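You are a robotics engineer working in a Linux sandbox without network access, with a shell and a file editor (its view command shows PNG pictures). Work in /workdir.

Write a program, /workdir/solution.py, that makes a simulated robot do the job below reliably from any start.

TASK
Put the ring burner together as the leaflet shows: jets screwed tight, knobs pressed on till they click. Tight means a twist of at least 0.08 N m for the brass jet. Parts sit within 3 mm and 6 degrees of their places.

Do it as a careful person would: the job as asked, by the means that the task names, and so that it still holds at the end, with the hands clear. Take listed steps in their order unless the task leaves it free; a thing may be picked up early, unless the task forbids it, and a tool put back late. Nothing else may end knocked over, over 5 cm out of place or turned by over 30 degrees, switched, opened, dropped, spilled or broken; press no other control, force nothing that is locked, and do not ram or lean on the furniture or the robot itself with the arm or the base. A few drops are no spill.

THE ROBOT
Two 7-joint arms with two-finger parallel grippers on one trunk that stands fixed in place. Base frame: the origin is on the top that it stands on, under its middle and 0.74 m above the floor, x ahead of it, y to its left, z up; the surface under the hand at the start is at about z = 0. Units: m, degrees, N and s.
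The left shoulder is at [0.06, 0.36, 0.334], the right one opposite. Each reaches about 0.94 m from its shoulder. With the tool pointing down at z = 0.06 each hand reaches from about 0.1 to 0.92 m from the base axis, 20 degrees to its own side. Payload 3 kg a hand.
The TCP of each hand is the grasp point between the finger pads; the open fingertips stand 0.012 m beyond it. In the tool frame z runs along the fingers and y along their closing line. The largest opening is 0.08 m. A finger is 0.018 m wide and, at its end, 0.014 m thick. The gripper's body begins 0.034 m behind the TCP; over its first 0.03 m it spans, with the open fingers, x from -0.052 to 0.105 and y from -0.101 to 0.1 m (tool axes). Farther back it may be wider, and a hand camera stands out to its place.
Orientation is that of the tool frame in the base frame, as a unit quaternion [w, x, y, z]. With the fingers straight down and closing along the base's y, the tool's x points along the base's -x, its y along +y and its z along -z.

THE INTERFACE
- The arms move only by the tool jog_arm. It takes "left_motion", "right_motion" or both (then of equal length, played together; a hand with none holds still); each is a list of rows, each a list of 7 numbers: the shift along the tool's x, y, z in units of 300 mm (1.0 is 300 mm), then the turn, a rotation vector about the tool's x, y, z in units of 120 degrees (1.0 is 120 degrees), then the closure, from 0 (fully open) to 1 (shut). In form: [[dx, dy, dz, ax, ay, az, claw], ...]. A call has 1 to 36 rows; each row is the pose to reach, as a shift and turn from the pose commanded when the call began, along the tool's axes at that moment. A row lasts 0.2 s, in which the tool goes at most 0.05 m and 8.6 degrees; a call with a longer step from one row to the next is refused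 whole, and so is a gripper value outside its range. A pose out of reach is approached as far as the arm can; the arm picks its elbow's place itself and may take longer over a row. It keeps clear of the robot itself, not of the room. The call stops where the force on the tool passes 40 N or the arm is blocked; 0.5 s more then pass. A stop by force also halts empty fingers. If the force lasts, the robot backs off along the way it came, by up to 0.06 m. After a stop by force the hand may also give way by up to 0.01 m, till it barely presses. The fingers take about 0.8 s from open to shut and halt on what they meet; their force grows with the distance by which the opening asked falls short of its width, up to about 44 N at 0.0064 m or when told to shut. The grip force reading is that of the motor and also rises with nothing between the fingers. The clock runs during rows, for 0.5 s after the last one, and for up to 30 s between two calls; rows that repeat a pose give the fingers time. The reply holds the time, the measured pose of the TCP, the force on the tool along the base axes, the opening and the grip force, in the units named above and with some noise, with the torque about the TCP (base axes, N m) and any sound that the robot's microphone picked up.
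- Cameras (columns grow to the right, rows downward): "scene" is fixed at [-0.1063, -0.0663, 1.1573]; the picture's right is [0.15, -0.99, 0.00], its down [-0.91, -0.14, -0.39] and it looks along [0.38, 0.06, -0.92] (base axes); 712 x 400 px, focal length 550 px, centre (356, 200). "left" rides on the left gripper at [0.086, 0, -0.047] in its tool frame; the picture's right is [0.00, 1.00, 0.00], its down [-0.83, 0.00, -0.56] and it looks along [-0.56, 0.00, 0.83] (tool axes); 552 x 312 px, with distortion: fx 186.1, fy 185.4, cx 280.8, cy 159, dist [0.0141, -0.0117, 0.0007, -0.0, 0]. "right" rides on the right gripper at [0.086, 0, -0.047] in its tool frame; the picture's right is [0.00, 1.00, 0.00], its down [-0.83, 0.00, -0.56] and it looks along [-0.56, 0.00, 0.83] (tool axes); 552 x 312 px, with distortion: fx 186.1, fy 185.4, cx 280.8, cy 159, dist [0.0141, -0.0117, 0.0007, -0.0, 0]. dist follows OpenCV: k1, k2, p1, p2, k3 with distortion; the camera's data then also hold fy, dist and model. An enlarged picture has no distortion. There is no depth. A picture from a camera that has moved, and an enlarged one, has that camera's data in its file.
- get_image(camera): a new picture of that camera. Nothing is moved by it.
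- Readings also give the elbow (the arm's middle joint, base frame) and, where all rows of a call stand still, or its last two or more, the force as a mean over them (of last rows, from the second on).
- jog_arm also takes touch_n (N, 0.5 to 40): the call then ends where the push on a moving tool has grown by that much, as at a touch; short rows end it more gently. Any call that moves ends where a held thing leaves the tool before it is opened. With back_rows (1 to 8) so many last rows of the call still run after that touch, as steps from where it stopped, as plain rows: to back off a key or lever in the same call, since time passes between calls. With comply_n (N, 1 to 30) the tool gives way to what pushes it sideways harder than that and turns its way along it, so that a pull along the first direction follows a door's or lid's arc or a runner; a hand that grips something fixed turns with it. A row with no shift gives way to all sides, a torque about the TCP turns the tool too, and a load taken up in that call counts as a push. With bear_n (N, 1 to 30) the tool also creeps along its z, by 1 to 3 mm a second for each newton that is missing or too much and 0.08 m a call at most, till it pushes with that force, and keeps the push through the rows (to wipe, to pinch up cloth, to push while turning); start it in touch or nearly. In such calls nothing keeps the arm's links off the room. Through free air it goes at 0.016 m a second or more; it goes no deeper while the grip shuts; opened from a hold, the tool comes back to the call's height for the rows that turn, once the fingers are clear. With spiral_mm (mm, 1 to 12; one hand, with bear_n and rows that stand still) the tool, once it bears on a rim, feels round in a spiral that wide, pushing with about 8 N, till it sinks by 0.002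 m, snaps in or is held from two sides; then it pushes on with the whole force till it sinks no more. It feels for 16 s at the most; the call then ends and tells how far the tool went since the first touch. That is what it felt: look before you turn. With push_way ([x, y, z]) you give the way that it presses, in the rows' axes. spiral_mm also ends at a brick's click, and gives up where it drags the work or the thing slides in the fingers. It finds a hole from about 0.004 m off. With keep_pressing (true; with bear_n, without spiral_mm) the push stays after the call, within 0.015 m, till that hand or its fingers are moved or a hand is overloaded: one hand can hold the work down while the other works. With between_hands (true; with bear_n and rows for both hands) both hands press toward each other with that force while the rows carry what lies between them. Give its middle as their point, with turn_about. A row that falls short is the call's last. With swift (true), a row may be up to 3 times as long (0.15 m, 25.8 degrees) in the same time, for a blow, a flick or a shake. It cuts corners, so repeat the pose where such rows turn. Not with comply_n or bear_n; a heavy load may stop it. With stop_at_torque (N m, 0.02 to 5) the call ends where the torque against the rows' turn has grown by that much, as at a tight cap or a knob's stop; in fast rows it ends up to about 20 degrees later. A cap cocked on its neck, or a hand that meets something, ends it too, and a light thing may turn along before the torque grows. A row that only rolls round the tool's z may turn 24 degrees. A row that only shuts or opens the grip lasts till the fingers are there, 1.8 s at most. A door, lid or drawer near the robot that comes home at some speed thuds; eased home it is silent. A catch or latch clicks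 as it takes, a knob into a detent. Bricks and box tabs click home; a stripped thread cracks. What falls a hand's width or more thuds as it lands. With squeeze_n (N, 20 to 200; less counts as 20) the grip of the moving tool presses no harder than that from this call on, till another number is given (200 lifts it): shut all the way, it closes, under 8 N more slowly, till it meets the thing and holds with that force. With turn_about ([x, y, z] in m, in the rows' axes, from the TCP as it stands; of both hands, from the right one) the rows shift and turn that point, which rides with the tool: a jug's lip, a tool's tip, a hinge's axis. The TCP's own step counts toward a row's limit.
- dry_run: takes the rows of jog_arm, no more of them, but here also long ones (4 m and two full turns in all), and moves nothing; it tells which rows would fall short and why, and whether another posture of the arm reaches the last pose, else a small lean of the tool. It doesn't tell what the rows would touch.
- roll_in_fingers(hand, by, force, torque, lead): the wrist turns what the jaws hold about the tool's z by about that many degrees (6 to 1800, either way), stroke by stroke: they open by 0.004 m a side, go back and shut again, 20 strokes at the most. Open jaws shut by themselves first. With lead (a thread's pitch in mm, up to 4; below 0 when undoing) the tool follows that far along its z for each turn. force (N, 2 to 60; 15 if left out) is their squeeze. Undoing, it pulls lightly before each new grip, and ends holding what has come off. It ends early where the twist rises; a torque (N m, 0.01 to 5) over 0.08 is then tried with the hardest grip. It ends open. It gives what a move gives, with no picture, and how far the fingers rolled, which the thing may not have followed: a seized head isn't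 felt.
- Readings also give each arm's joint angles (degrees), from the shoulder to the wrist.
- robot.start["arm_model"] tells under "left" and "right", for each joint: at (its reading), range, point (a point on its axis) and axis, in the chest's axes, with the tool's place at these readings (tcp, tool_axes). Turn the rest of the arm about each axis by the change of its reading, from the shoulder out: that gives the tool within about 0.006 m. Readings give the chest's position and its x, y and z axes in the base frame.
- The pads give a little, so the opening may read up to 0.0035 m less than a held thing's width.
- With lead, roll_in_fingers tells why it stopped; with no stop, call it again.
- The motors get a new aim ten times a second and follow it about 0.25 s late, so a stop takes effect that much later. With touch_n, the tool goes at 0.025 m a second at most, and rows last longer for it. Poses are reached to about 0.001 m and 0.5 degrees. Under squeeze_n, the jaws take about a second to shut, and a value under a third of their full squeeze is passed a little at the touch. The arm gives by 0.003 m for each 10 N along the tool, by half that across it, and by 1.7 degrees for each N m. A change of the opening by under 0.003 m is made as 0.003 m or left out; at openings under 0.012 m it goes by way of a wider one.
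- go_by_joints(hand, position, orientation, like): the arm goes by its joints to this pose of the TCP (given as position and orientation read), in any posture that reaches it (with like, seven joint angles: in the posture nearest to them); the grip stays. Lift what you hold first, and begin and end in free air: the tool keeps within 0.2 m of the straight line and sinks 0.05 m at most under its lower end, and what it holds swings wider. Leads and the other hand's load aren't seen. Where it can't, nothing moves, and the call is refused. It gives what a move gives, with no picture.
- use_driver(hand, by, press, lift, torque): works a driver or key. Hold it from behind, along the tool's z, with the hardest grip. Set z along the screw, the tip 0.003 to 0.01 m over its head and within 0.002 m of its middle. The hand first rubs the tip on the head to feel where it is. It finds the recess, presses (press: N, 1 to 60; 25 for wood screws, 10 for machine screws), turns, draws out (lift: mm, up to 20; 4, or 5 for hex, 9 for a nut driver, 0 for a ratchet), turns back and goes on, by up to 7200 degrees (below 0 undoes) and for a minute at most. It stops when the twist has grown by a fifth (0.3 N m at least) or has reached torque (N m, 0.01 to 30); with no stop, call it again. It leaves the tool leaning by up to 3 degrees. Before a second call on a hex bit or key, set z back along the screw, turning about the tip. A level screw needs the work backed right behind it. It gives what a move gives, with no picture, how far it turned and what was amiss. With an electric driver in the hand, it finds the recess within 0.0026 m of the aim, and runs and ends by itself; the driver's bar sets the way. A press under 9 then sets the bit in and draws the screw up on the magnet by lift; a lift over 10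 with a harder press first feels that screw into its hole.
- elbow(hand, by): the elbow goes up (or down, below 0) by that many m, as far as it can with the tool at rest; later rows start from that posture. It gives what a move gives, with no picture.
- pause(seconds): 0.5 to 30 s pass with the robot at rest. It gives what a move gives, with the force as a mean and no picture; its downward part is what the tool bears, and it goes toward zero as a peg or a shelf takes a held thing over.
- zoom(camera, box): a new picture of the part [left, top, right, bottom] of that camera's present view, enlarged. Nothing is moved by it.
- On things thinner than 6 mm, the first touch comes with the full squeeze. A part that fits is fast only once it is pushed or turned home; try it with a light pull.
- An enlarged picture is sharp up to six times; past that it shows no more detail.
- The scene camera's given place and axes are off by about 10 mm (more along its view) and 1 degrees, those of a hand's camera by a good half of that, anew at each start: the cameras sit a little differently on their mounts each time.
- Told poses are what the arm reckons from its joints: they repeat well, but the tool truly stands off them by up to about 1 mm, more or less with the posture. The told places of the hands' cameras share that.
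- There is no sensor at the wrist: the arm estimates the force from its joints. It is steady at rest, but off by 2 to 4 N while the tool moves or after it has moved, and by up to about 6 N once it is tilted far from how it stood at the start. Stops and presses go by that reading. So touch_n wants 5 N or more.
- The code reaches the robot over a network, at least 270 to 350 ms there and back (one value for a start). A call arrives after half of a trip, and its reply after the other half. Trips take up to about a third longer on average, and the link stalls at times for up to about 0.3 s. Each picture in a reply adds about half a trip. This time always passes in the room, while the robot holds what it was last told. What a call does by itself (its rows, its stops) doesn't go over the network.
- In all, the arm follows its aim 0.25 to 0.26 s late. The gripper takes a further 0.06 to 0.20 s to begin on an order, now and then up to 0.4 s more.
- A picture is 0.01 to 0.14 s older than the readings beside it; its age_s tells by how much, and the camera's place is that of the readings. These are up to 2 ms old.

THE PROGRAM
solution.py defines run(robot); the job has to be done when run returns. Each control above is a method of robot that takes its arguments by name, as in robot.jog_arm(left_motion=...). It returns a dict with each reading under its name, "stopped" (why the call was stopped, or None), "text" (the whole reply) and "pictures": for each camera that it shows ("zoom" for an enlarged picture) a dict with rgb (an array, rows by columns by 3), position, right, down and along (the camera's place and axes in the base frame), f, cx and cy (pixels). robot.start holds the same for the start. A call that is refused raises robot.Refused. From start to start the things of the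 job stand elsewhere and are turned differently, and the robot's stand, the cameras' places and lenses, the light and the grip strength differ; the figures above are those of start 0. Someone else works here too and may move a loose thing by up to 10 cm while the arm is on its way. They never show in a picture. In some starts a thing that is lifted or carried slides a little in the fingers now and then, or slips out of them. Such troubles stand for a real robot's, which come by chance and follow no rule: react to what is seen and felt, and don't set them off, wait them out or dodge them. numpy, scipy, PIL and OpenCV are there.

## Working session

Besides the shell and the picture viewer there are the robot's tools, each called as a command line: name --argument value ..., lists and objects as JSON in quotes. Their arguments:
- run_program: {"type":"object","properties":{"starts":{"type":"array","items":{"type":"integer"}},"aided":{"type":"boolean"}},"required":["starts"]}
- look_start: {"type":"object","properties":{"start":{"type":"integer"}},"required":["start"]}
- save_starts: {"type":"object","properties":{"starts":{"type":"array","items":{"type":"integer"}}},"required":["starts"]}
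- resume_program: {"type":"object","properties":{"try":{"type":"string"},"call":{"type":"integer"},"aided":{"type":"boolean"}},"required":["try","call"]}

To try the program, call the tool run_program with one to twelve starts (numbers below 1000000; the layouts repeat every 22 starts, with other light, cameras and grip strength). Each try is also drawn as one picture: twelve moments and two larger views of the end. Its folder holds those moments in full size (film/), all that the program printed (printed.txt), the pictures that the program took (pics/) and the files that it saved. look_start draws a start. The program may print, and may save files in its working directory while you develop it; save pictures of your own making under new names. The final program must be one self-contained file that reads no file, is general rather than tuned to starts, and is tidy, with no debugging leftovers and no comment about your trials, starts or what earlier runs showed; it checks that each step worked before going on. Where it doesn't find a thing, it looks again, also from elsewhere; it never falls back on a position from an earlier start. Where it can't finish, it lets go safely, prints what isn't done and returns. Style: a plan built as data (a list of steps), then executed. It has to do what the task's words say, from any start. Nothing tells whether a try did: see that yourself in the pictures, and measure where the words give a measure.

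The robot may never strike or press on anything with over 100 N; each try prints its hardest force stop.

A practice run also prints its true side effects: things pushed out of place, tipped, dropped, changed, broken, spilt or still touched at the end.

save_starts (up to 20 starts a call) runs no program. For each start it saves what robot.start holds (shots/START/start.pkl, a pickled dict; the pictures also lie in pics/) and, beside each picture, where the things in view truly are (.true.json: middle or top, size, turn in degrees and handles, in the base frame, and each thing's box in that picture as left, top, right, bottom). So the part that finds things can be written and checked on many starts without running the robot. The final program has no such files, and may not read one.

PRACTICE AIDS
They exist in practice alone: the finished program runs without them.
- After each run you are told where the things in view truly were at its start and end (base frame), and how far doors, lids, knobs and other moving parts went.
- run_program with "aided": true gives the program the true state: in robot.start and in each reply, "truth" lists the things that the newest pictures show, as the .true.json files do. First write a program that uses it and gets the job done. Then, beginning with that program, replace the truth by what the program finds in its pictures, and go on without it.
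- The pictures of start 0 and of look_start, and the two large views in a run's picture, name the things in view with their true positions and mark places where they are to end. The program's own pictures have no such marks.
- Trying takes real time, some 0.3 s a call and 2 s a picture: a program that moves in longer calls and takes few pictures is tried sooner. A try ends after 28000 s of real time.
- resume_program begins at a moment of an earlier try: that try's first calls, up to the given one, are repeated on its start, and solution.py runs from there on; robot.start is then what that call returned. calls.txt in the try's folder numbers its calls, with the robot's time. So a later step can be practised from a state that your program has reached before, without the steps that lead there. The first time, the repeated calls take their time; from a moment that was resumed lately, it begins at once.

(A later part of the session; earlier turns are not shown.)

run_program --starts '[132,134,135,137,138,139,141,144,145,149,151,152]' --aided true

```text
start 132: the program ran to its end; ended at 2234 s after 964 calls; force stops 0; side effects: none; picture: runs/029_start132/film.png
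truly, at the start (base frame, m): burner frame middle [0.362, -0.035, 0.041], turned -90.0 degrees; mixing tube middle [0.205, 0.257, 0.027], turned -107.0 degrees; copper air collar middle [0.201, 0.4, 0.016], turned 0.0 degrees; mixing tube middle [0.143, 0.118, 0.032], turned 144.0 degrees; copper air collar middle [0.266, 0.278, 0.019], turned -71.0 degrees; mixing tube middle [0.142, -0.047, 0.032], turned -132.0 degrees; copper air collar middle [0.293, 0.411, 0.017], turned 157.0 degrees; burner ring middle [0.504, 0.364, 0.019], turned -53.0 degrees; centre burner cup middle [0.205, 0.2, 0.019], turned 161.0 degrees; brass flame ring middle [0.521, -0.396, 0.018], turned -88.0 degrees; brass flame cap middle [0.396, 0.175, 0.019], turned 54.0 degrees; pan support middle [0.27, -0.3, 0.056], turned 0.0 degrees; pan support middle [0.27, -0.348, 0.056], turned 0.0 degrees; pan support middle [0.27, -0.396, 0.056], turned 0.0 degrees; pan support middle [0.27, -0.444, 0.056], turned 0.0 degrees; brass jet middle [0.39, -0.22, 0.022], turned -90.0 degrees
truly, at the end (base frame, m): burner frame middle [0.361, -0.035, 0.041], turned -90.0 degrees; mixing tube middle [0.137, 0.282, 0.019], turned 136.0 degrees; copper air collar middle [0.201, 0.4, 0.016], turned 0.0 degrees; mixing tube middle [0.38, -0.034, 0.062], turned 127.0 degrees; copper air collar middle [0.266, 0.278, 0.019], turned -71.0 degrees; mixing tube middle [0.38, -0.103, 0.062], turned -162.0 degrees; copper air collar middle [0.293, 0.411, 0.017], turned 157.0 degrees; burner ring middle [0.504, 0.364, 0.019], turned -53.0 degrees; centre burner cup middle [0.203, 0.197, 0.019], turned 164.0 degrees; brass flame ring middle [0.521, -0.396, 0.018], turned -88.0 degrees; brass flame cap middle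 [0.396, 0.175, 0.019], turned 54.0 degrees; pan support middle [0.27, -0.3, 0.056], turned 0.0 degrees; pan support middle [0.27, -0.348, 0.056], turned 0.0 degrees; pan support middle [0.27, -0.396, 0.056], turned 0.0 degrees; pan support middle [0.27, -0.444, 0.056], turned 0.0 degrees; brass jet middle [0.38, -0.035, 0.05], turned -63.0 degrees
The middle jet is in place.
The right jet needs another go: test drop jet.
The right jet needs another go: test drop jet.
The right jet is in place.
The left jet is in place.
The middle tube is in place.
The right tube is in place.
The left tube needs another go: test drop tube.
The left tube needs another go: the fingers can't get at a tube.
The left tube needs another go: the fingers can't get at a tube.
The left tube needs another go: the fingers can't get at a tube.
The left tube needs another go: the fingers can't get at a tube.
The left tube needs another go: the fingers can't get at a tube.
The left tube needs another go: the fingers can't get at a tube.
The left tube needs another go: the fingers can't get at a tube.
The left tube needs another go: the fingers can't get at a tube.
The left tube needs another go: the fingers can't get at a tube.
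The left tube needs another go: the fingers can't get at a tube.
The left tube needs another go: the fingers can't get at a tube.
The left tube needs another go: the fingers can't get at a tube.
The left tube needs another go: the fingers can't get at a tube.
The left tube needs another go: the fingers can't get at a tube.
The left tube needs another go: the fingers can't get at a tube.
Stopped: the left tube could not be fitted.
Not done: left tube, middle collar, right collar, left collar, cup, burner ring, flame ring, flame cap, pan support 1, pan support 2, pan support 3, pan support 4, right knob, left knob.
real 8175 cpu 1787 sim 2232 calls 964

start 134: the program ran to its end; ended at 2767 s after 1119 calls; force stops 6, the hardest at 54 N; side effects: none; picture: runs/029_start134/film.png
truly, at the start (base frame, m): burner frame middle [0.362, -0.235, 0.041], turned -90.0 degrees; mixing tube middle [0.153, 0.111, 0.032], turned -179.0 degrees; copper air collar middle [0.237, 0.219, 0.015], turned 3.0 degrees; mixing tube middle [0.213, 0.0, 0.042], turned -69.0 degrees; copper air collar middle [0.142, 0.005, 0.009], turned -133.0 degrees; mixing tube middle [0.166, -0.077, 0.032], turned 35.0 degrees; copper air collar middle [0.177, -0.247, 0.015], turned -6.0 degrees; burner ring middle [0.495, 0.115, 0.019], turned -2.0 degrees; centre burner cup middle [0.311, -0.049, 0.019], turned -86.0 degrees; brass flame ring middle [0.44, -0.61, 0.018], turned -105.0 degrees; brass flame cap middle [0.49, -0.045, 0.019], turned -90.0 degrees; pan support middle [0.27, -0.5, 0.056], turned 0.0 degrees; pan support middle [0.27, -0.548, 0.056], turned 0.0 degrees; pan support middle [0.27, -0.596, 0.056], turned 0.0 degrees; pan support middle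 [0.27, -0.644, 0.056], turned 0.0 degrees; brass jet middle [0.39, -0.42, 0.022], turned -90.0 degrees
truly, at the end (base frame, m): burner frame middle [0.362, -0.235, 0.041], turned -90.0 degrees; mixing tube middle [0.38, -0.302, 0.062], turned 131.0 degrees; copper air collar middle [0.38, -0.236, 0.043], turned -91.0 degrees; mixing tube middle [0.38, -0.235, 0.062], turned -128.0 degrees; copper air collar middle [0.38, -0.302, 0.043], turned -29.0 degrees; mixing tube middle [0.38, -0.166, 0.062], turned 110.0 degrees; copper air collar middle [0.38, -0.165, 0.043], turned 51.0 degrees; burner ring middle [0.495, 0.115, 0.019], turned -2.0 degrees; centre burner cup middle [0.427, -0.214, 0.039], turned -96.0 degrees; brass flame ring middle [0.44, -0.61, 0.018], turned -105.0 degrees; brass flame cap middle [0.49, -0.045, 0.019], turned -90.0 degrees; pan support middle [0.27, -0.5, 0.056], turned 0.0 degrees; pan support middle [0.27, -0.548, 0.056], turned 0.0 degrees; pan support middle [0.412, -0.466, 0.021], turned 160.0 degrees; pan support middle [0.269, -0.644, 0.055], turned 0.0 degrees; brass jet middle [0.38, -0.235, 0.05], turned -113.0 degrees
The middle jet needs another go: test drop jet.
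The middle jet is in place.
The right jet is in place.
The left jet is in place.
The middle tube is in place.
The right tube is in place.
The left tube is in place.
The middle collar needs another go: test drop collar.
The middle collar needs another go: test drop collar.
The middle collar needs another go: test drop collar.
The middle collar is in place.
The right collar is in place.
The left collar is in place.
The cup needs another go: test drop cup.
The cup needs another go: test drop cup.
The cup needs another go: the cup is not where it was.
The cup needs another go: the fingers did not get round the cup.
The cup needs another go: the fingers did not get round the cup.
The cup needs another go: the cup is not where it was.
The cup needs another go: the fingers did not get round the cup.
The cup needs another go: the right arm did not arrive (stopped in row 7 (right hand): the force on the tool passed its limit at 40 N).
The cup needs another go: the right arm did not arrive (stopped in row 1 (right hand): the force on the tool passed its limit at 51 N).
The cup needs another go: the cup is not seen the same way twice.
The cup needs another go: the fingers did not get round the cup.
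The cup needs another go: the right arm did not arrive (stopped in row 7 (right hand): the force on the tool passed its limit at 54 N).
The cup needs another go: the right arm did not arrive (stopped in row 7 (right hand): the force on the tool passed its limit at 40 N).
The cup needs another go: the right arm did not arrive (stopped in row 7 (right hand): the force on the tool passed its limit at 50 N).
The cup needs another go: the right arm did not arrive (stopped in row 7 (right hand): the force on the tool passed its limit at 40 N).
The cup needs another go: the cup is not seen the same way twice.
Stopped: the cup could not be fitted.
Not done: cup, burner ring, flame ring, flame cap, pan support 1, pan support 2, pan support 3, pan support 4, right knob, left knob.
real 7968 cpu 1444 sim 2767 calls 1119

start 135: the program ran to its end; ended at 2175 s after 943 calls; force stops 0; side effects: bn tube2 was dropped, not set down; bn tube0 was dropped, not set down; picture: runs/029_start135/film.png
truly, at the start (base frame, m): burner frame middle [0.362, -0.135, 0.041], turned -90.0 degrees; mixing tube middle [0.301, 0.154, 0.042], turned 97.0 degrees; copper air collar middle [0.134, 0.154, 0.009], turned -112.0 degrees; mixing tube middle [0.129, 0.009, 0.032], turned 120.0 degrees; copper air collar middle [0.32, 0.271, 0.019], turned 98.0 degrees; mixing tube middle [0.142, 0.235, 0.032], turned 33.0 degrees; copper air collar middle [0.218, 0.297, 0.019], turned 81.0 degrees; burner ring middle [0.456, 0.247, 0.019], turned 4.0 degrees; centre burner cup middle [0.295, 0.055, 0.019], turned -90.0 degrees; brass flame ring middle [0.495, -0.545, 0.017], turned 18.0 degrees; brass flame cap middle [0.392, 0.053, 0.019], turned -180.0 degrees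; pan support middle [0.27, -0.4, 0.056], turned 0.0 degrees; pan support middle [0.27, -0.448, 0.056], turned 0.0 degrees; pan support middle [0.27, -0.496, 0.056], turned 0.0 degrees; pan support middle [0.27, -0.544, 0.056], turned 0.0 degrees; brass jet middle [0.327, -0.349, 0.018], turned 68.0 degrees
truly, at the end (base frame, m): burner frame middle [0.362, -0.135, 0.041], turned -90.0 degrees; mixing tube middle [0.38, -0.203, 0.062], turned -149.0 degrees; copper air collar middle [0.134, 0.154, 0.009], turned -112.0 degrees; mixing tube middle [0.38, -0.134, 0.062], turned 135.0 degrees; copper air collar middle [0.32, 0.271, 0.019], turned 98.0 degrees; mixing tube middle [0.381, -0.067, 0.062], turned -90.0 degrees; copper air collar middle [0.218, 0.297, 0.019], turned 81.0 degrees; burner ring middle [0.456, 0.247, 0.019], turned 4.0 degrees; centre burner cup middle [0.295, 0.055, 0.019], turned -90.0 degrees; brass flame ring middle [0.495, -0.545, 0.017], turned 18.0 degrees; brass flame cap middle [0.392, 0.053, 0.019], turned 180.0 degrees; pan support middle [0.27, -0.4, 0.056], turned 0.0 degrees; pan support middle [0.27, -0.448, 0.056], turned 0.0 degrees; pan support middle [0.27, -0.496, 0.056], turned 0.0 degrees; pan support middle [0.27, -0.544, 0.056], turned 0.0 degrees; brass jet middle [0.38, -0.067, 0.05], turned 122.0 degrees
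The middle jet is in place.
The right jet is in place.
The left jet is in place.
The middle tube needs another go: test drop tube.
The middle tube needs another go: test drop tube.
The middle tube is in place.
The right tube needs another go: test drop tube.
The right tube needs another go: test drop tube.
The right tube is in place.
The left tube needs another go: test drop tube.
The left tube needs another go: test drop tube.
The left tube needs another go: test drop tube.
The left tube needs another go: test drop tube.
The left tube is in place.
Stopped: dev time limit.
Not done: middle collar, right collar, left collar, cup, burner ring, flame ring, flame cap, pan support 1, pan support 2, pan support 3, pan support 4, right knob, left knob.
real 6782 cpu 1062 sim 2175 calls 943

start 137: the program ran to its end; ended at 2085 s after 893 calls; force stops 0; side effects: none; picture: runs/029_start137/film.png
truly, at the start (base frame, m): burner frame middle [0.362, -0.135, 0.041], turned -90.0 degrees; mixing tube middle [0.21, 0.246, 0.042], turned -176.0 degrees; copper air collar middle [0.142, 0.091, 0.009], turned 41.0 degrees; mixing tube middle [0.298, 0.182, 0.042], turned -90.0 degrees; copper air collar middle [0.282, 0.111, 0.019], turned 82.0 degrees; mixing tube middle [0.138, -0.07, 0.019], turned -88.0 degrees; copper air collar middle [0.139, 0.229, 0.009], turned -85.0 degrees; burner ring middle [0.435, 0.262, 0.019], turned -95.0 degrees; centre burner cup middle [0.168, -0.003, 0.015], turned 173.0 degrees; brass flame ring middle [0.489, -0.53, 0.018], turned -133.0 degrees; brass flame cap middle [0.361, 0.077, 0.019], turned 11.0 degrees; pan support middle [0.27, -0.4, 0.056], turned 0.0 degrees; pan support middle [0.27, -0.448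, 0.056], turned 0.0 degrees; pan support middle [0.27, -0.496, 0.056], turned 0.0 degrees; pan support middle [0.27, -0.544, 0.056], turned 0.0 degrees; brass jet middle [0.504, -0.356, 0.018], turned 165.0 degrees
truly, at the end (base frame, m): burner frame middle [0.362, -0.135, 0.041], turned -90.0 degrees; mixing tube middle [0.43, -0.166, 0.049], turned 44.0 degrees; copper air collar middle [0.142, 0.091, 0.009], turned 41.0 degrees; mixing tube middle [0.381, -0.135, 0.062], turned -119.0 degrees; copper air collar middle [0.282, 0.111, 0.019], turned 82.0 degrees; mixing tube middle [0.381, -0.203, 0.062], turned -156.0 degrees; copper air collar middle [0.139, 0.229, 0.009], turned -85.0 degrees; burner ring middle [0.435, 0.262, 0.019], turned -95.0 degrees; centre burner cup middle [0.168, -0.003, 0.015], turned 173.0 degrees; brass flame ring middle [0.489, -0.53, 0.018], turned -133.0 degrees; brass flame cap middle [0.361, 0.077, 0.019], turned 11.0 degrees; pan support middle [0.27, -0.4, 0.056], turned 0.0 degrees; pan support middle [0.27, -0.448, 0.056], turned 0.0 degrees; brass jet middle [0.38, -0.135, 0.05], turned 19.0 degrees; brass jet middle [0.38, -0.203, 0.05], turned 22.0 degrees; brass jet middle [0.38, -0.067, 0.05], turned 19.0 degrees
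The middle jet is in place.
The right jet is in place.
The left jet is in place.
The middle tube is in place.
The right tube needs another go: test drop tube.
The right tube needs another go: test drop tube.
The right tube is in place.
The left tube needs another go: no tube was found.
The left tube needs another go: no tube was found.
The left tube needs another go: no tube was found.
Stopped: the left tube could not be fitted.
Not done: left tube, middle collar, right collar, left collar, cup, burner ring, flame ring, flame cap, pan support 1, pan support 2, pan support 3, pan support 4, right knob, left knob.
real 7818 cpu 1540 sim 2082 calls 893

start 138: the program ran to its end; ended at 1936 s after 817 calls; force stops 0; side effects: none; picture: runs/029_start138/film.png
truly, at the start (base frame, m): burner frame middle [0.362, -0.035, 0.041], turned -90.0 degrees; mixing tube middle [0.202, 0.289, 0.042], turned -114.0 degrees; copper air collar middle [0.298, 0.375, 0.019], turned -81.0 degrees; mixing tube middle [0.149, 0.183, 0.019], turned -124.0 degrees; copper air collar middle [0.125, 0.146, 0.009], turned -88.0 degrees; mixing tube middle [0.284, 0.268, 0.042], turned 153.0 degrees; copper air collar middle [0.131, -0.007, 0.009], turned 157.0 degrees; burner ring middle [0.518, 0.335, 0.019], turned -109.0 degrees; centre burner cup middle [0.295, 0.155, 0.019], turned -90.0 degrees; brass flame ring middle [0.476, -0.432, 0.018], turned -103.0 degrees; brass flame cap middle [0.49, 0.155, 0.019], turned -90.0 degrees; pan support middle [0.27, -0.3, 0.056], turned 0.0 degrees; pan support middle [0.27, -0.348, 0.056], turned 0.0 degrees; pan support middle [0.27, -0.396, 0.056], turned 0.0 degrees; pan support middle [0.27, -0.444,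 0.056], turned 0.0 degrees; brass jet middle [0.485, -0.255, 0.018], turned 176.0 degrees
truly, at the end (base frame, m): burner frame middle [0.362, -0.035, 0.041], turned -90.0 degrees; mixing tube middle [0.424, 0.043, 0.05], turned 168.0 degrees; copper air collar middle [0.298, 0.375, 0.019], turned -81.0 degrees; mixing tube middle [0.381, -0.103, 0.062], turned -79.0 degrees; copper air collar middle [0.126, 0.15, 0.009], turned -87.0 degrees; mixing tube middle [0.381, -0.035, 0.062], turned -131.0 degrees; copper air collar middle [0.131, -0.007, 0.009], turned 157.0 degrees; burner ring middle [0.518, 0.335, 0.019], turned -109.0 degrees; centre burner cup middle [0.295, 0.155, 0.019], turned -90.0 degrees; brass flame ring middle [0.476, -0.432, 0.018], turned -103.0 degrees; brass flame cap middle [0.49, 0.155, 0.019], turned -90.0 degrees; pan support middle [0.27, -0.3, 0.056], turned 0.0 degrees; pan support middle [0.27, -0.348, 0.056], turned 0.0 degrees; pan support middle [0.27, -0.396, 0.056], turned 0.0 degrees; brass jet middle [0.38, -0.103, 0.05], turned 21.0 degrees; brass jet middle [0.38, 0.033, 0.05], turned -104.0 degrees
The middle jet is in place.
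The right jet is in place.
The left jet is in place.
The middle tube is in place.
The right tube needs another go: test drop tube.
The right tube needs another go: test drop tube.
The right tube is in place.
The left tube needs another go: no tube was found.
The left tube needs another go: no tube was found.
The left tube needs another go: no tube was found.
Stopped: the left tube could not be fitted.
Not done: left tube, middle collar, right collar, left collar, cup, burner ring, flame ring, flame cap, pan support 1, pan support 2, pan support 3, pan support 4, right knob, left knob.
real 7988 cpu 1690 sim 1933 calls 817

start 139: the program ran to its end; ended at 2017 s after 869 calls; force stops 0; side effects: none; picture: runs/029_start139/film.png
truly, at the start (base frame, m): burner frame middle [0.362, -0.135, 0.041], turned -90.0 degrees; mixing tube middle [0.298, 0.26, 0.042], turned -90.0 degrees; copper air collar middle [0.202, 0.298, 0.017], turned 131.0 degrees; mixing tube middle [0.297, 0.033, 0.042], turned 8.0 degrees; copper air collar middle [0.261, 0.154, 0.019], turned 42.0 degrees; mixing tube middle [0.134, 0.166, 0.032], turned -117.0 degrees; copper air collar middle [0.129, -0.071, 0.009], turned -111.0 degrees; burner ring middle [0.48, 0.202, 0.019], turned 93.0 degrees; centre burner cup middle [0.142, 0.077, 0.009], turned 106.0 degrees; brass flame ring middle [0.417, -0.573, 0.018], turned -172.0 degrees; brass flame cap middle [0.429, 0.056, 0.019], turned 159.0 degrees; pan support middle [0.27, -0.4, 0.056], turned 0.0 degrees; pan support middle [0.27, -0.448, 0.056], turned 0.0 degrees; pan support middle [0.27, -0.496, 0.056], turned 0.0 degrees; pan support middle [0.27, -0.544, 0.056], turned 0.0 degrees; brass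 jet middle [0.489, -0.36, 0.018], turned -154.0 degrees
truly, at the end (base frame, m): burner frame middle [0.361, -0.135, 0.041], turned -90.0 degrees; mixing tube middle [0.38, -0.202, 0.062], turned -137.0 degrees; copper air collar middle [0.38, -0.066, 0.043], turned -151.0 degrees; mixing tube middle [0.38, -0.135, 0.062], turned 6.0 degrees; copper air collar middle [0.381, -0.202, 0.043], turned 45.0 degrees; mixing tube middle [0.38, -0.066, 0.062], turned -178.0 degrees; copper air collar middle [0.379, -0.135, 0.043], turned -63.0 degrees; burner ring middle [0.48, 0.202, 0.019], turned 93.0 degrees; centre burner cup middle [0.38, -0.135, 0.094], turned 91.0 degrees; brass flame ring middle [0.417, -0.573, 0.018], turned -172.0 degrees; brass flame cap middle [0.429, 0.056, 0.019], turned 159.0 degrees; pan support middle [0.27, -0.4, 0.056], turned 0.0 degrees; pan support middle [0.27, -0.448, 0.056], turned 0.0 degrees; brass jet middle [0.38, -0.203, 0.05], turned 89.0 degrees; brass jet middle [0.38, -0.135, 0.05], turned -1.0 degrees; red valve knob middle [0.18, -0.475, 0.017], turned 121.0 degrees
The middle jet is in place.
The right jet needs another go: the jet slipped out of the fingers.
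The right jet is in place.
The left jet is in place.
The middle tube is in place.
The right tube is in place.
The left tube is in place.
The middle collar needs another go: the collar slipped out of the fingers.
The middle collar needs another go: test drop collar.
The middle collar needs another go: test drop collar.
The middle collar is in place.
The right collar needs another go: test drop collar.
The right collar is in place.
The left collar is in place.
The cup needs another go: test drop cup.
The cup needs another go: test drop cup.
The cup is in place.
Stopped: dev time limit.
Not done: burner ring, flame ring, flame cap, pan support 1, pan support 2, pan support 3, pan support 4, right knob, left knob.
real 6902 cpu 1138 sim 2017 calls 869

start 141: the program ran to its end; ended at 2209 s after 977 calls; force stops 0; side effects: none; picture: runs/029_start141/film.png
truly, at the start (base frame, m): burner frame middle [0.361, -0.035, 0.041], turned -90.0 degrees; mixing tube middle [0.139, 0.188, 0.019], turned 97.0 degrees; copper air collar middle [0.277, 0.268, 0.019], turned -91.0 degrees; mixing tube middle [0.261, 0.189, 0.042], turned 93.0 degrees; copper air collar middle [0.148, -0.038, 0.009], turned 137.0 degrees; burner ring middle [0.478, 0.342, 0.019], turned 12.0 degrees; centre burner cup middle [0.154, 0.057, 0.009], turned -105.0 degrees; brass flame ring middle [0.499, -0.379, 0.018], turned 96.0 degrees; brass flame cap middle [0.413, 0.16, 0.019], turned -165.0 degrees; pan support middle [0.269, -0.3, 0.056], turned 0.0 degrees; pan support middle [0.269, -0.348, 0.056], turned 0.0 degrees; pan support middle [0.269, -0.396, 0.056], turned 0.0 degrees; pan support middle [0.269, -0.444, 0.056], turned 0.0 degrees; brass jet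 middle [0.394, -0.204, 0.018], turned -119.0 degrees; brass jet middle [0.457, -0.225, 0.018], turned -146.0 degrees; brass jet middle [0.326, -0.22, 0.018], turned -83.0 degrees
truly, at the end (base frame, m): burner frame middle [0.362, -0.035, 0.041], turned -90.0 degrees; mixing tube middle [0.38, -0.103, 0.062], turned -13.0 degrees; copper air collar middle [0.381, 0.032, 0.043], turned 110.0 degrees; mixing tube middle [0.38, 0.033, 0.062], turned 101.0 degrees; copper air collar middle [0.38, -0.035, 0.043], turned -120.0 degrees; mixing tube middle [0.38, -0.035, 0.062], turned 63.0 degrees; copper air collar middle [0.38, -0.103, 0.043], turned 92.0 degrees; burner ring middle [0.478, 0.342, 0.019], turned 12.0 degrees; centre burner cup middle [0.38, -0.035, 0.094], turned -120.0 degrees; brass flame ring middle [0.499, -0.379, 0.018], turned 96.0 degrees; brass flame cap middle [0.413, 0.16, 0.019], turned -165.0 degrees; pan support middle [0.269, -0.3, 0.056], turned 0.0 degrees; pan support middle [0.269, -0.348, 0.056], turned 0.0 degrees; pan support middle [0.269, -0.396, 0.056], turned 0.0 degrees; pan support middle [0.269, -0.444, 0.056], turned 0.0 degrees; brass jet middle [0.38, -0.103, 0.05], turned 94.0 degrees
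The middle jet is in place.
The right jet needs another go: the jet slipped out of the fingers.
The right jet is in place.
The left jet is in place.
The middle tube is in place.
The right tube needs another go: test drop tube.
The right tube needs another go: test drop tube.
The right tube needs another go: test drop tube.
The right tube is in place.
The left tube needs another go: test drop tube.
The left tube needs another go: test drop tube.
The left tube is in place.
The middle collar is in place.
The right collar needs another go: the collar slipped out of the fingers.
The right collar is in place.
The left collar is in place.
The cup needs another go: test drop cup.
The cup is in place.
Stopped: dev time limit.
Not done: burner ring, flame ring, flame cap, pan support 1, pan support 2, pan support 3, pan support 4, right knob, left knob.
real 6686 cpu 1036 sim 2208 calls 977

start 144: the program ran to its end; ended at 2335 s after 999 calls; force stops 0; side effects: bn collar1 was dropped, not set down; bn cup was dropped, not set down; bn crown was dropped, not set down; bn collar0 was dropped, not set down; picture: runs/029_start144/film.png
truly, at the start (base frame, m): burner frame middle [0.362, -0.135, 0.041], turned -90.0 degrees; mixing tube middle [0.298, 0.26, 0.042], turned -90.0 degrees; copper air collar middle [0.125, 0.217, 0.009], turned -87.0 degrees; mixing tube middle [0.193, 0.28, 0.042], turned 60.0 degrees; copper air collar middle [0.291, 0.183, 0.019], turned 2.0 degrees; mixing tube middle [0.32, 0.054, 0.042], turned -72.0 degrees; copper air collar middle [0.135, -0.137, 0.009], turned 173.0 degrees; burner ring middle [0.502, 0.263, 0.019], turned 35.0 degrees; centre burner cup middle [0.227, 0.085, 0.019], turned 111.0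 degrees; brass flame ring middle [0.498, -0.52, 0.018], turned 113.0 degrees; brass flame cap middle [0.47, 0.085, 0.019], turned -123.0 degrees; pan support middle [0.27, -0.4, 0.056], turned 0.0 degrees; pan support middle [0.27, -0.448, 0.056], turned 0.0 degrees; pan support middle [0.27, -0.496, 0.056], turned 0.0 degrees; pan support middle [0.27, -0.544, 0.056], turned 0.0 degrees; brass jet middle [0.467, -0.353, 0.019], turned 4.0 degrees
truly, at the end (base frame, m): burner frame middle [0.361, -0.135, 0.041], turned -90.0 degrees; mixing tube middle [0.38, -0.135, 0.062], turned -87.0 degrees; burner ring middle [0.383, -0.135, 0.098], turned 89.0 degrees; centre burner cup middle [0.38, -0.136, 0.094], turned 97.0 degrees; brass flame ring middle [0.384, -0.136, 0.109], turned -126.0 degrees; brass flame cap middle [0.47, 0.085, 0.019], turned -123.0 degrees; brass jet middle [0.38, -0.203, 0.05], turned -18.0 degrees; brass jet middle [0.38, -0.067, 0.05], turned -94.0 degrees; brass jet middle [0.38, -0.135, 0.05], turned 10.0 degrees; red valve knob middle [0.167, -0.24, 0.011], turned -78.0 degrees; white work board middle [0.36, -0.135, 0.016], turned -90.0 degrees; burner leaflet middle [0.633, -0.135, 0.133], turned -90.0 degrees
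The middle jet needs another go: test drop jet.
The middle jet is in place.
The right jet is in place.
The left jet needs another go: test drop jet.
The left jet is in place.
The middle tube is in place.
The right tube needs another go: test drop tube.
The right tube is in place.
The left tube is in place.
The middle collar needs another go: test drop collar.
The middle collar is in place.
The right collar needs another go: test drop collar.
The right collar needs another go: test drop collar.
The right collar is in place.
The left collar is in place.
The cup needs another go: test drop cup.
The cup is in place.
The burner ring is in place.
The flame ring needs another go: test drop flame ring.
The flame ring needs another go: test drop flame ring.
The flame ring needs another go: the flame ring does not sit right.
The flame ring is in place.
Stopped: dev time limit.
Not done: flame cap, pan support 1, pan support 2, pan support 3, pan support 4, right knob, left knob.
real 6758 cpu 997 sim 2334 calls 999

start 145: the program ran to its end; ended at 2517 s after 1116 calls; force stops 0; side effects: none; picture: runs/029_start145/film.png
truly, at the start (base frame, m): burner frame middle [0.362, -0.135, 0.041], turned -90.0 degrees; mixing tube middle [0.146, 0.258, 0.032], turned -110.0 degrees; copper air collar middle [0.22, 0.302, 0.019], turned 166.0 degrees; mixing tube middle [0.299, 0.259, 0.042], turned 69.0 degrees; copper air collar middle [0.224, 0.182, 0.019], turned -90.0 degrees; mixing tube middle [0.318, 0.157, 0.042], turned -14.0 degrees; copper air collar middle [0.154, -0.017, 0.009], turned -95.0 degrees; burner ring middle [0.529, 0.225, 0.019], turned -156.0 degrees; centre burner cup middle [0.149, 0.15, 0.009], turned -24.0 degrees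; brass flame ring middle [0.516, -0.489, 0.018], turned -135.0 degrees; brass flame cap middle [0.428, 0.051, 0.019], turned 105.0 degrees; pan support middle [0.27, -0.4, 0.056], turned 0.0 degrees; pan support middle [0.27, -0.448, 0.056], turned 0.0 degrees; pan support middle [0.27, -0.496, 0.056], turned 0.0 degrees; pan support middle [0.27, -0.544, 0.056], turned 0.0 degrees; brass jet middle [0.415, -0.303, 0.018], turned -92.0 degrees
truly, at the end (base frame, m): burner frame middle [0.362, -0.135, 0.041], turned -90.0 degrees; burner ring middle [0.381, -0.135, 0.094], turned -90.0 degrees; brass flame ring middle [0.381, -0.134, 0.105], turned -89.0 degrees; brass flame cap middle [0.381, -0.135, 0.106], turned 106.0 degrees; pan support middle [0.316, -0.2, 0.091], turned -135.0 degrees; pan support middle [0.445, -0.07, 0.091], turned 46.0 degrees; pan support middle [0.445, -0.2, 0.091], turned -44.0 degrees; brass jet middle [0.38, -0.203, 0.05], turned -171.0 degrees; brass jet middle [0.38, -0.135, 0.05], turned -39.0 degrees; red valve knob middle [0.237, -0.101, 0.057], turned 48.0 degrees; red valve knob middle [0.237, -0.169, 0.057], turned 174.0 degrees; white work board middle [0.36, -0.135, 0.016], turned -90.0 degrees; burner leaflet middle [0.633, -0.135, 0.133], turned -90.0 degrees
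The middle jet is in place.
The right jet is in place.
The left jet needs another go: test drop jet.
The left jet is in place.
The middle tube is in place.
The right tube needs another go: test drop tube.
The right tube is in place.
The left tube needs another go: test drop tube.
The left tube is in place.
The middle collar needs another go: test drop collar.
The middle collar is in place.
The right collar is in place.
The left collar is in place.
The cup is in place.
The burner ring needs another go: test drop burner ring.
The burner ring is in place.
The flame ring is in place.
The flame cap needs another go: test drop flame cap.
The flame cap is in place.
The pan support 1 is in place.
The pan support 2 needs another go: test drop pan support.
The pan support 2 needs another go: test drop pan support.
The pan support 2 is in place.
The pan support 3 is in place.
The pan support 4 is in place.
The right knob is in place.
The left knob is in place.
The burner is put together.
real 6435 cpu 867 sim 2517 calls 1116

start 149: the program ran to its end; ended at 2184 s after 910 calls; force stops 0; side effects: none; picture: runs/029_start149/film.png
truly, at the start (base frame, m): burner frame middle [0.362, -0.035, 0.041], turned -90.0 degrees; copper air collar middle [0.212, 0.418, 0.015], turned 104.0 degrees; copper air collar middle [0.13, 0.237, 0.009], turned -5.0 degrees; copper air collar middle [0.224, 0.204, 0.019], turned -90.0 degrees; burner ring middle [0.475, 0.358, 0.019], turned 166.0 degrees; brass flame ring middle [0.493, -0.387, 0.018], turned 110.0 degrees; brass flame cap middle [0.49, 0.155, 0.019], turned -90.0 degrees; pan support middle [0.27, -0.3, 0.056], turned 0.0 degrees; pan support middle [0.27, -0.348, 0.056], turned 0.0 degrees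; pan support middle [0.27, -0.396, 0.056], turned 0.0 degrees; pan support middle [0.27, -0.444, 0.056], turned 0.0 degrees; brass jet middle [0.467, -0.183, 0.018], turned 86.0 degrees; brass jet middle [0.44, -0.204, 0.018], turned -42.0 degrees; brass jet middle [0.494, -0.22, 0.022], turned -90.0 degrees; red valve knob middle [0.148, 0.069, 0.011], turned -142.0 degrees; red valve knob middle [0.298, -0.202, 0.021], turned -151.0 degrees
truly, at the end (base frame, m): burner frame middle [0.362, -0.035, 0.041], turned -90.0 degrees; mixing tube middle [0.38, -0.103, 0.062], turned -120.0 degrees; copper air collar middle [0.379, 0.033, 0.043], turned 92.0 degrees; mixing tube middle [0.38, 0.033, 0.062], turned 8.0 degrees; copper air collar middle [0.38, -0.104, 0.043], turned 11.0 degrees; mixing tube middle [0.38, -0.035, 0.062], turned -120.0 degrees; copper air collar middle [0.38, -0.035, 0.043], turned -134.0 degrees; burner ring middle [0.475, 0.358, 0.019], turned 166.0 degrees; brass flame ring middle [0.493, -0.387, 0.018], turned 110.0 degrees; brass flame cap middle [0.49, 0.155, 0.019], turned -90.0 degrees; pan support middle [0.27, -0.3, 0.056], turned 0.0 degrees; pan support middle [0.27, -0.348, 0.056], turned 0.0 degrees; pan support middle [0.27, -0.396, 0.056], turned 0.0 degrees; pan support middle [0.27, -0.444, 0.056], turned 0.0 degrees; brass jet middle [0.38, 0.033, 0.05], turned 60.0 degrees; brass jet middle [0.38, -0.035, 0.05], turned -59.0 degrees
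The middle jet is in place.
The right jet is in place.
The left jet needs another go: test drop jet.
The left jet needs another go: no jet was found.
The left jet needs another go: test drop jet.
The left jet needs another go: test drop jet.
The left jet needs another go: test drop jet.
The left jet is in place.
The middle tube is in place.
The right tube needs another go: test drop tube.
The right tube needs another go: test drop tube.
The right tube is in place.
The left tube is in place.
The middle collar is in place.
The right collar is in place.
The left collar needs another go: test drop collar.
The left collar is in place.
Stopped: dev time limit.
Not done: cup, burner ring, flame ring, flame cap, pan support 1, pan support 2, pan support 3, pan support 4, right knob, left knob.
real 6746 cpu 1136 sim 2183 calls 910

start 151: the program ran to its end; ended at 1917 s after 828 calls; force stops 0; side effects: none; picture: runs/029_start151/film.png
truly, at the start (base frame, m): burner frame middle [0.361, 0.065, 0.041], turned -90.0 degrees; copper air collar middle [0.283, 0.495, 0.019], turned -10.0 degrees; mixing tube middle [0.149, 0.266, 0.032], turned 5.0 degrees; copper air collar middle [0.158, 0.145, 0.009], turned -75.0 degrees; copper air collar middle [0.193, 0.342, 0.019], turned 136.0 degrees; burner ring middle [0.475, 0.491, 0.019], turned -56.0 degrees; centre burner cup middle [0.295, 0.255, 0.019], turned -90.0 degrees; brass flame ring middle [0.496, -0.32, 0.018], turned -120.0 degrees; brass flame cap middle [0.49, 0.255, 0.019], turned -90.0 degrees; pan support middle [0.269, -0.2, 0.056], turned 0.0 degrees; pan support middle [0.269, -0.248, 0.056], turned 0.0 degrees; pan support middle [0.269, -0.296, 0.056], turned 0.0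 degrees; pan support middle [0.269, -0.344, 0.056], turned 0.0 degrees; brass jet middle [0.45, -0.113, 0.019], turned -141.0 degrees; brass jet middle [0.469, -0.153, 0.019], turned -81.0 degrees; brass jet middle [0.39, -0.13, 0.019], turned -122.0 degrees
truly, at the end (base frame, m): burner frame middle [0.362, 0.065, 0.041], turned -90.0 degrees; mixing tube middle [0.381, 0.065, 0.062], turned 176.0 degrees; copper air collar middle [0.283, 0.495, 0.019], turned -10.0 degrees; mixing tube middle [0.381, -0.003, 0.062], turned 70.0 degrees; copper air collar middle [0.158, 0.145, 0.009], turned -75.0 degrees; copper air collar middle [0.193, 0.342, 0.019], turned 136.0 degrees; burner ring middle [0.475, 0.491, 0.019], turned -56.0 degrees; centre burner cup middle [0.295, 0.255, 0.019], turned -90.0 degrees; brass flame ring middle [0.496, -0.32, 0.018], turned -120.0 degrees; brass flame cap middle [0.49, 0.255, 0.019], turned -90.0 degrees; pan support middle [0.269, -0.2, 0.056], turned 0.0 degrees; pan support middle [0.269, -0.248, 0.056], turned 0.0 degrees; pan support middle [0.269, -0.296, 0.056], turned 0.0 degrees; pan support middle [0.269, -0.344, 0.056], turned 0.0 degrees; brass jet middle [0.38, 0.133, 0.05], turned -20.0 degrees; brass jet middle [0.38, 0.065, 0.05], turned 15.0 degrees
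The middle jet is in place.
The right jet needs another go: test drop jet.
The right jet is in place.
The left jet needs another go: test drop jet.
The left jet is in place.
The middle tube needs another go: test drop tube.
The middle tube is in place.
The right tube needs another go: test drop tube.
The right tube is in place.
Stopped: dev time limit.
Not done: left tube, middle collar, right collar, left collar, cup, burner ring, flame ring, flame cap, pan support 1, pan support 2, pan support 3, pan support 4, right knob, left knob.
real 7072 cpu 1310 sim 1917 calls 828

start 152: the program ran to its end; ended at 2546 s after 1080 calls; force stops 0; side effects: none; picture: runs/029_start152/film.png
truly, at the start (base frame, m): burner frame middle [0.361, -0.035, 0.041], turned -90.0 degrees; mixing tube middle [0.287, 0.374, 0.042], turned -104.0 degrees; mixing tube middle [0.298, 0.282, 0.042], turned -90.0 degrees; copper air collar middle [0.198, 0.281, 0.019], turned 147.0 degrees; mixing tube middle [0.216, 0.144, 0.042], turned 72.0 degrees; copper air collar middle [0.295, 0.133, 0.019], turned -96.0 degrees; burner ring middle [0.462, 0.349, 0.019], turned -170.0 degrees; centre burner cup middle [0.134, 0.11, 0.009], turned 0.0 degrees; brass flame ring middle [0.486, -0.415, 0.018], turned -5.0 degrees; brass flame cap middle [0.429, 0.142, 0.019], turned -24.0 degrees; pan support middle [0.269, -0.3, 0.056], turned 0.0 degrees; pan support middle [0.269, -0.348, 0.056], turned 0.0 degrees; pan support middle [0.269, -0.396, 0.056], turned 0.0 degrees; pan support middle [0.269, -0.444, 0.056], turned 0.0 degrees; brass jet middle [0.515, -0.185, 0.018], turned -1.0 degrees; brass jet middle [0.328, -0.216, 0.018], turned 145.0 degrees
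truly, at the end (base frame, m): burner frame middle [0.362, -0.035, 0.041], turned -90.0 degrees; mixing tube middle [0.381, 0.033, 0.062], turned -133.0 degrees; copper air collar middle [0.38, 0.034, 0.043], turned -81.0 degrees; mixing tube middle [0.38, -0.103, 0.062], turned -121.0 degrees; copper air collar middle [0.38, -0.103, 0.043], turned -152.0 degrees; mixing tube middle [0.38, -0.035, 0.062], turned 26.0 degrees; copper air collar middle [0.38, -0.036, 0.043], turned -126.0 degrees; burner ring middle [0.464, 0.161, 0.031], turned 136.0 degrees; centre burner cup middle [0.381, -0.035, 0.094], turned -14.0 degrees; brass flame ring middle [0.486, -0.415, 0.018], turned -5.0 degrees; brass flame cap middle [0.428, 0.144, 0.019], turned -25.0 degrees; pan support middle [0.27, -0.3, 0.056], turned 0.0 degrees; pan support middle [0.269, -0.348, 0.056], turned 0.0 degrees; brass jet middle [0.38, -0.103, 0.05], turned 18.0 degrees; brass jet middle [0.38, 0.033, 0.05], turned 63.0 degrees; red valve knob middle [0.144, -0.035, 0.011], turned -24.0 degrees
The middle jet is in place.
The right jet is in place.
The left jet needs another go: test drop jet.
The left jet needs another go: test drop jet.
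The left jet is in place.
The middle tube is in place.
The right tube is in place.
The left tube is in place.
The middle collar is in place.
The right collar needs another go: test drop collar.
The right collar needs another go: test drop collar.
The right collar is in place.
The left collar is in place.
The cup needs another go: test drop cup.
The cup is in place.
The burner ring needs another go: test drop burner ring.
The burner ring needs another go: no burner ring was found.
The burner ring needs another go: no burner ring was found.
The burner ring needs another go: no burner ring was found.
Stopped: the burner ring could not be fitted.
Not done: burner ring, flame ring, flame cap, pan support 1, pan support 2, pan support 3, pan support 4, right knob, left knob.
real 8139 cpu 1681 sim 2544 calls 1080
```

```bash
cd /workdir; ls; wc -l src/*
```

```text
data
dev.py
drops.py
ed.py
exp1.py
exp16.py
exp2.py
exp3.py
exp4.py
exp5.py
exp6.py
fake.py
hook.py
kin.py
lg
mk.py
mkr.py
mon.sh
pics
plan.sh
runs
sec
shots
solution.py
src
start0
tmp
vdev.py
vw
xl.py
   296 src/a_geometry.py
    59 src/b_shapes.py
   122 src/c_kinematics.py
   289 src/d_vision.py
   156 src/e_arm.py
   266 src/f_room.py
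   173 src/g_search.py
   315 src/h_moves.py
   532 src/i_job.py
   110 src/j_plan.py
  2318 total
# NOTES (dev only)
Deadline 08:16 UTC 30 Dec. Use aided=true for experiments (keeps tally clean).
## context 5
Knob click is reported as "heard: snap" (20-30 N); "pop" = pulled off (never pull a snapped knob: lifts the frame). After bear_n the commanded pose stays deep (0.35 mm/N): unload first.
follow_frame/make_sure_of_frame handle a shifted frame. Run 018 = first full aided no-cache run, starts 22..32.
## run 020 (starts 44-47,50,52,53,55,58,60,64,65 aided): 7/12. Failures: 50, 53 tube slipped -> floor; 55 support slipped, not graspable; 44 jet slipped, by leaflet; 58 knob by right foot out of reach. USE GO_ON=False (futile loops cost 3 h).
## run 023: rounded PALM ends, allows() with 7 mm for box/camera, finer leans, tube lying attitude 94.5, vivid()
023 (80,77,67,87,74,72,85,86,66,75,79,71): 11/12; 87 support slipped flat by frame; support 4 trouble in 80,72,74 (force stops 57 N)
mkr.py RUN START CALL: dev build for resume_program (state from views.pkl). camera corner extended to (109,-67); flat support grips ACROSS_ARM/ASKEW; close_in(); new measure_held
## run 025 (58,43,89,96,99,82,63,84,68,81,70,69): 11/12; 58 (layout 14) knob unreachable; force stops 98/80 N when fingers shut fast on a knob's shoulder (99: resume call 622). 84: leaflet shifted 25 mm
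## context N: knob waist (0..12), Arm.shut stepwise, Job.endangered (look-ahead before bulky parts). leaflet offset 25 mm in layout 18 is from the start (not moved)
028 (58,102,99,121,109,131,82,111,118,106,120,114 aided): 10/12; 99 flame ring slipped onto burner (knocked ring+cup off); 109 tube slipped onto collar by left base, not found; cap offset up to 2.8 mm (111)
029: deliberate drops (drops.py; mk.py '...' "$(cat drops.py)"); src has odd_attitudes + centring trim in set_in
```

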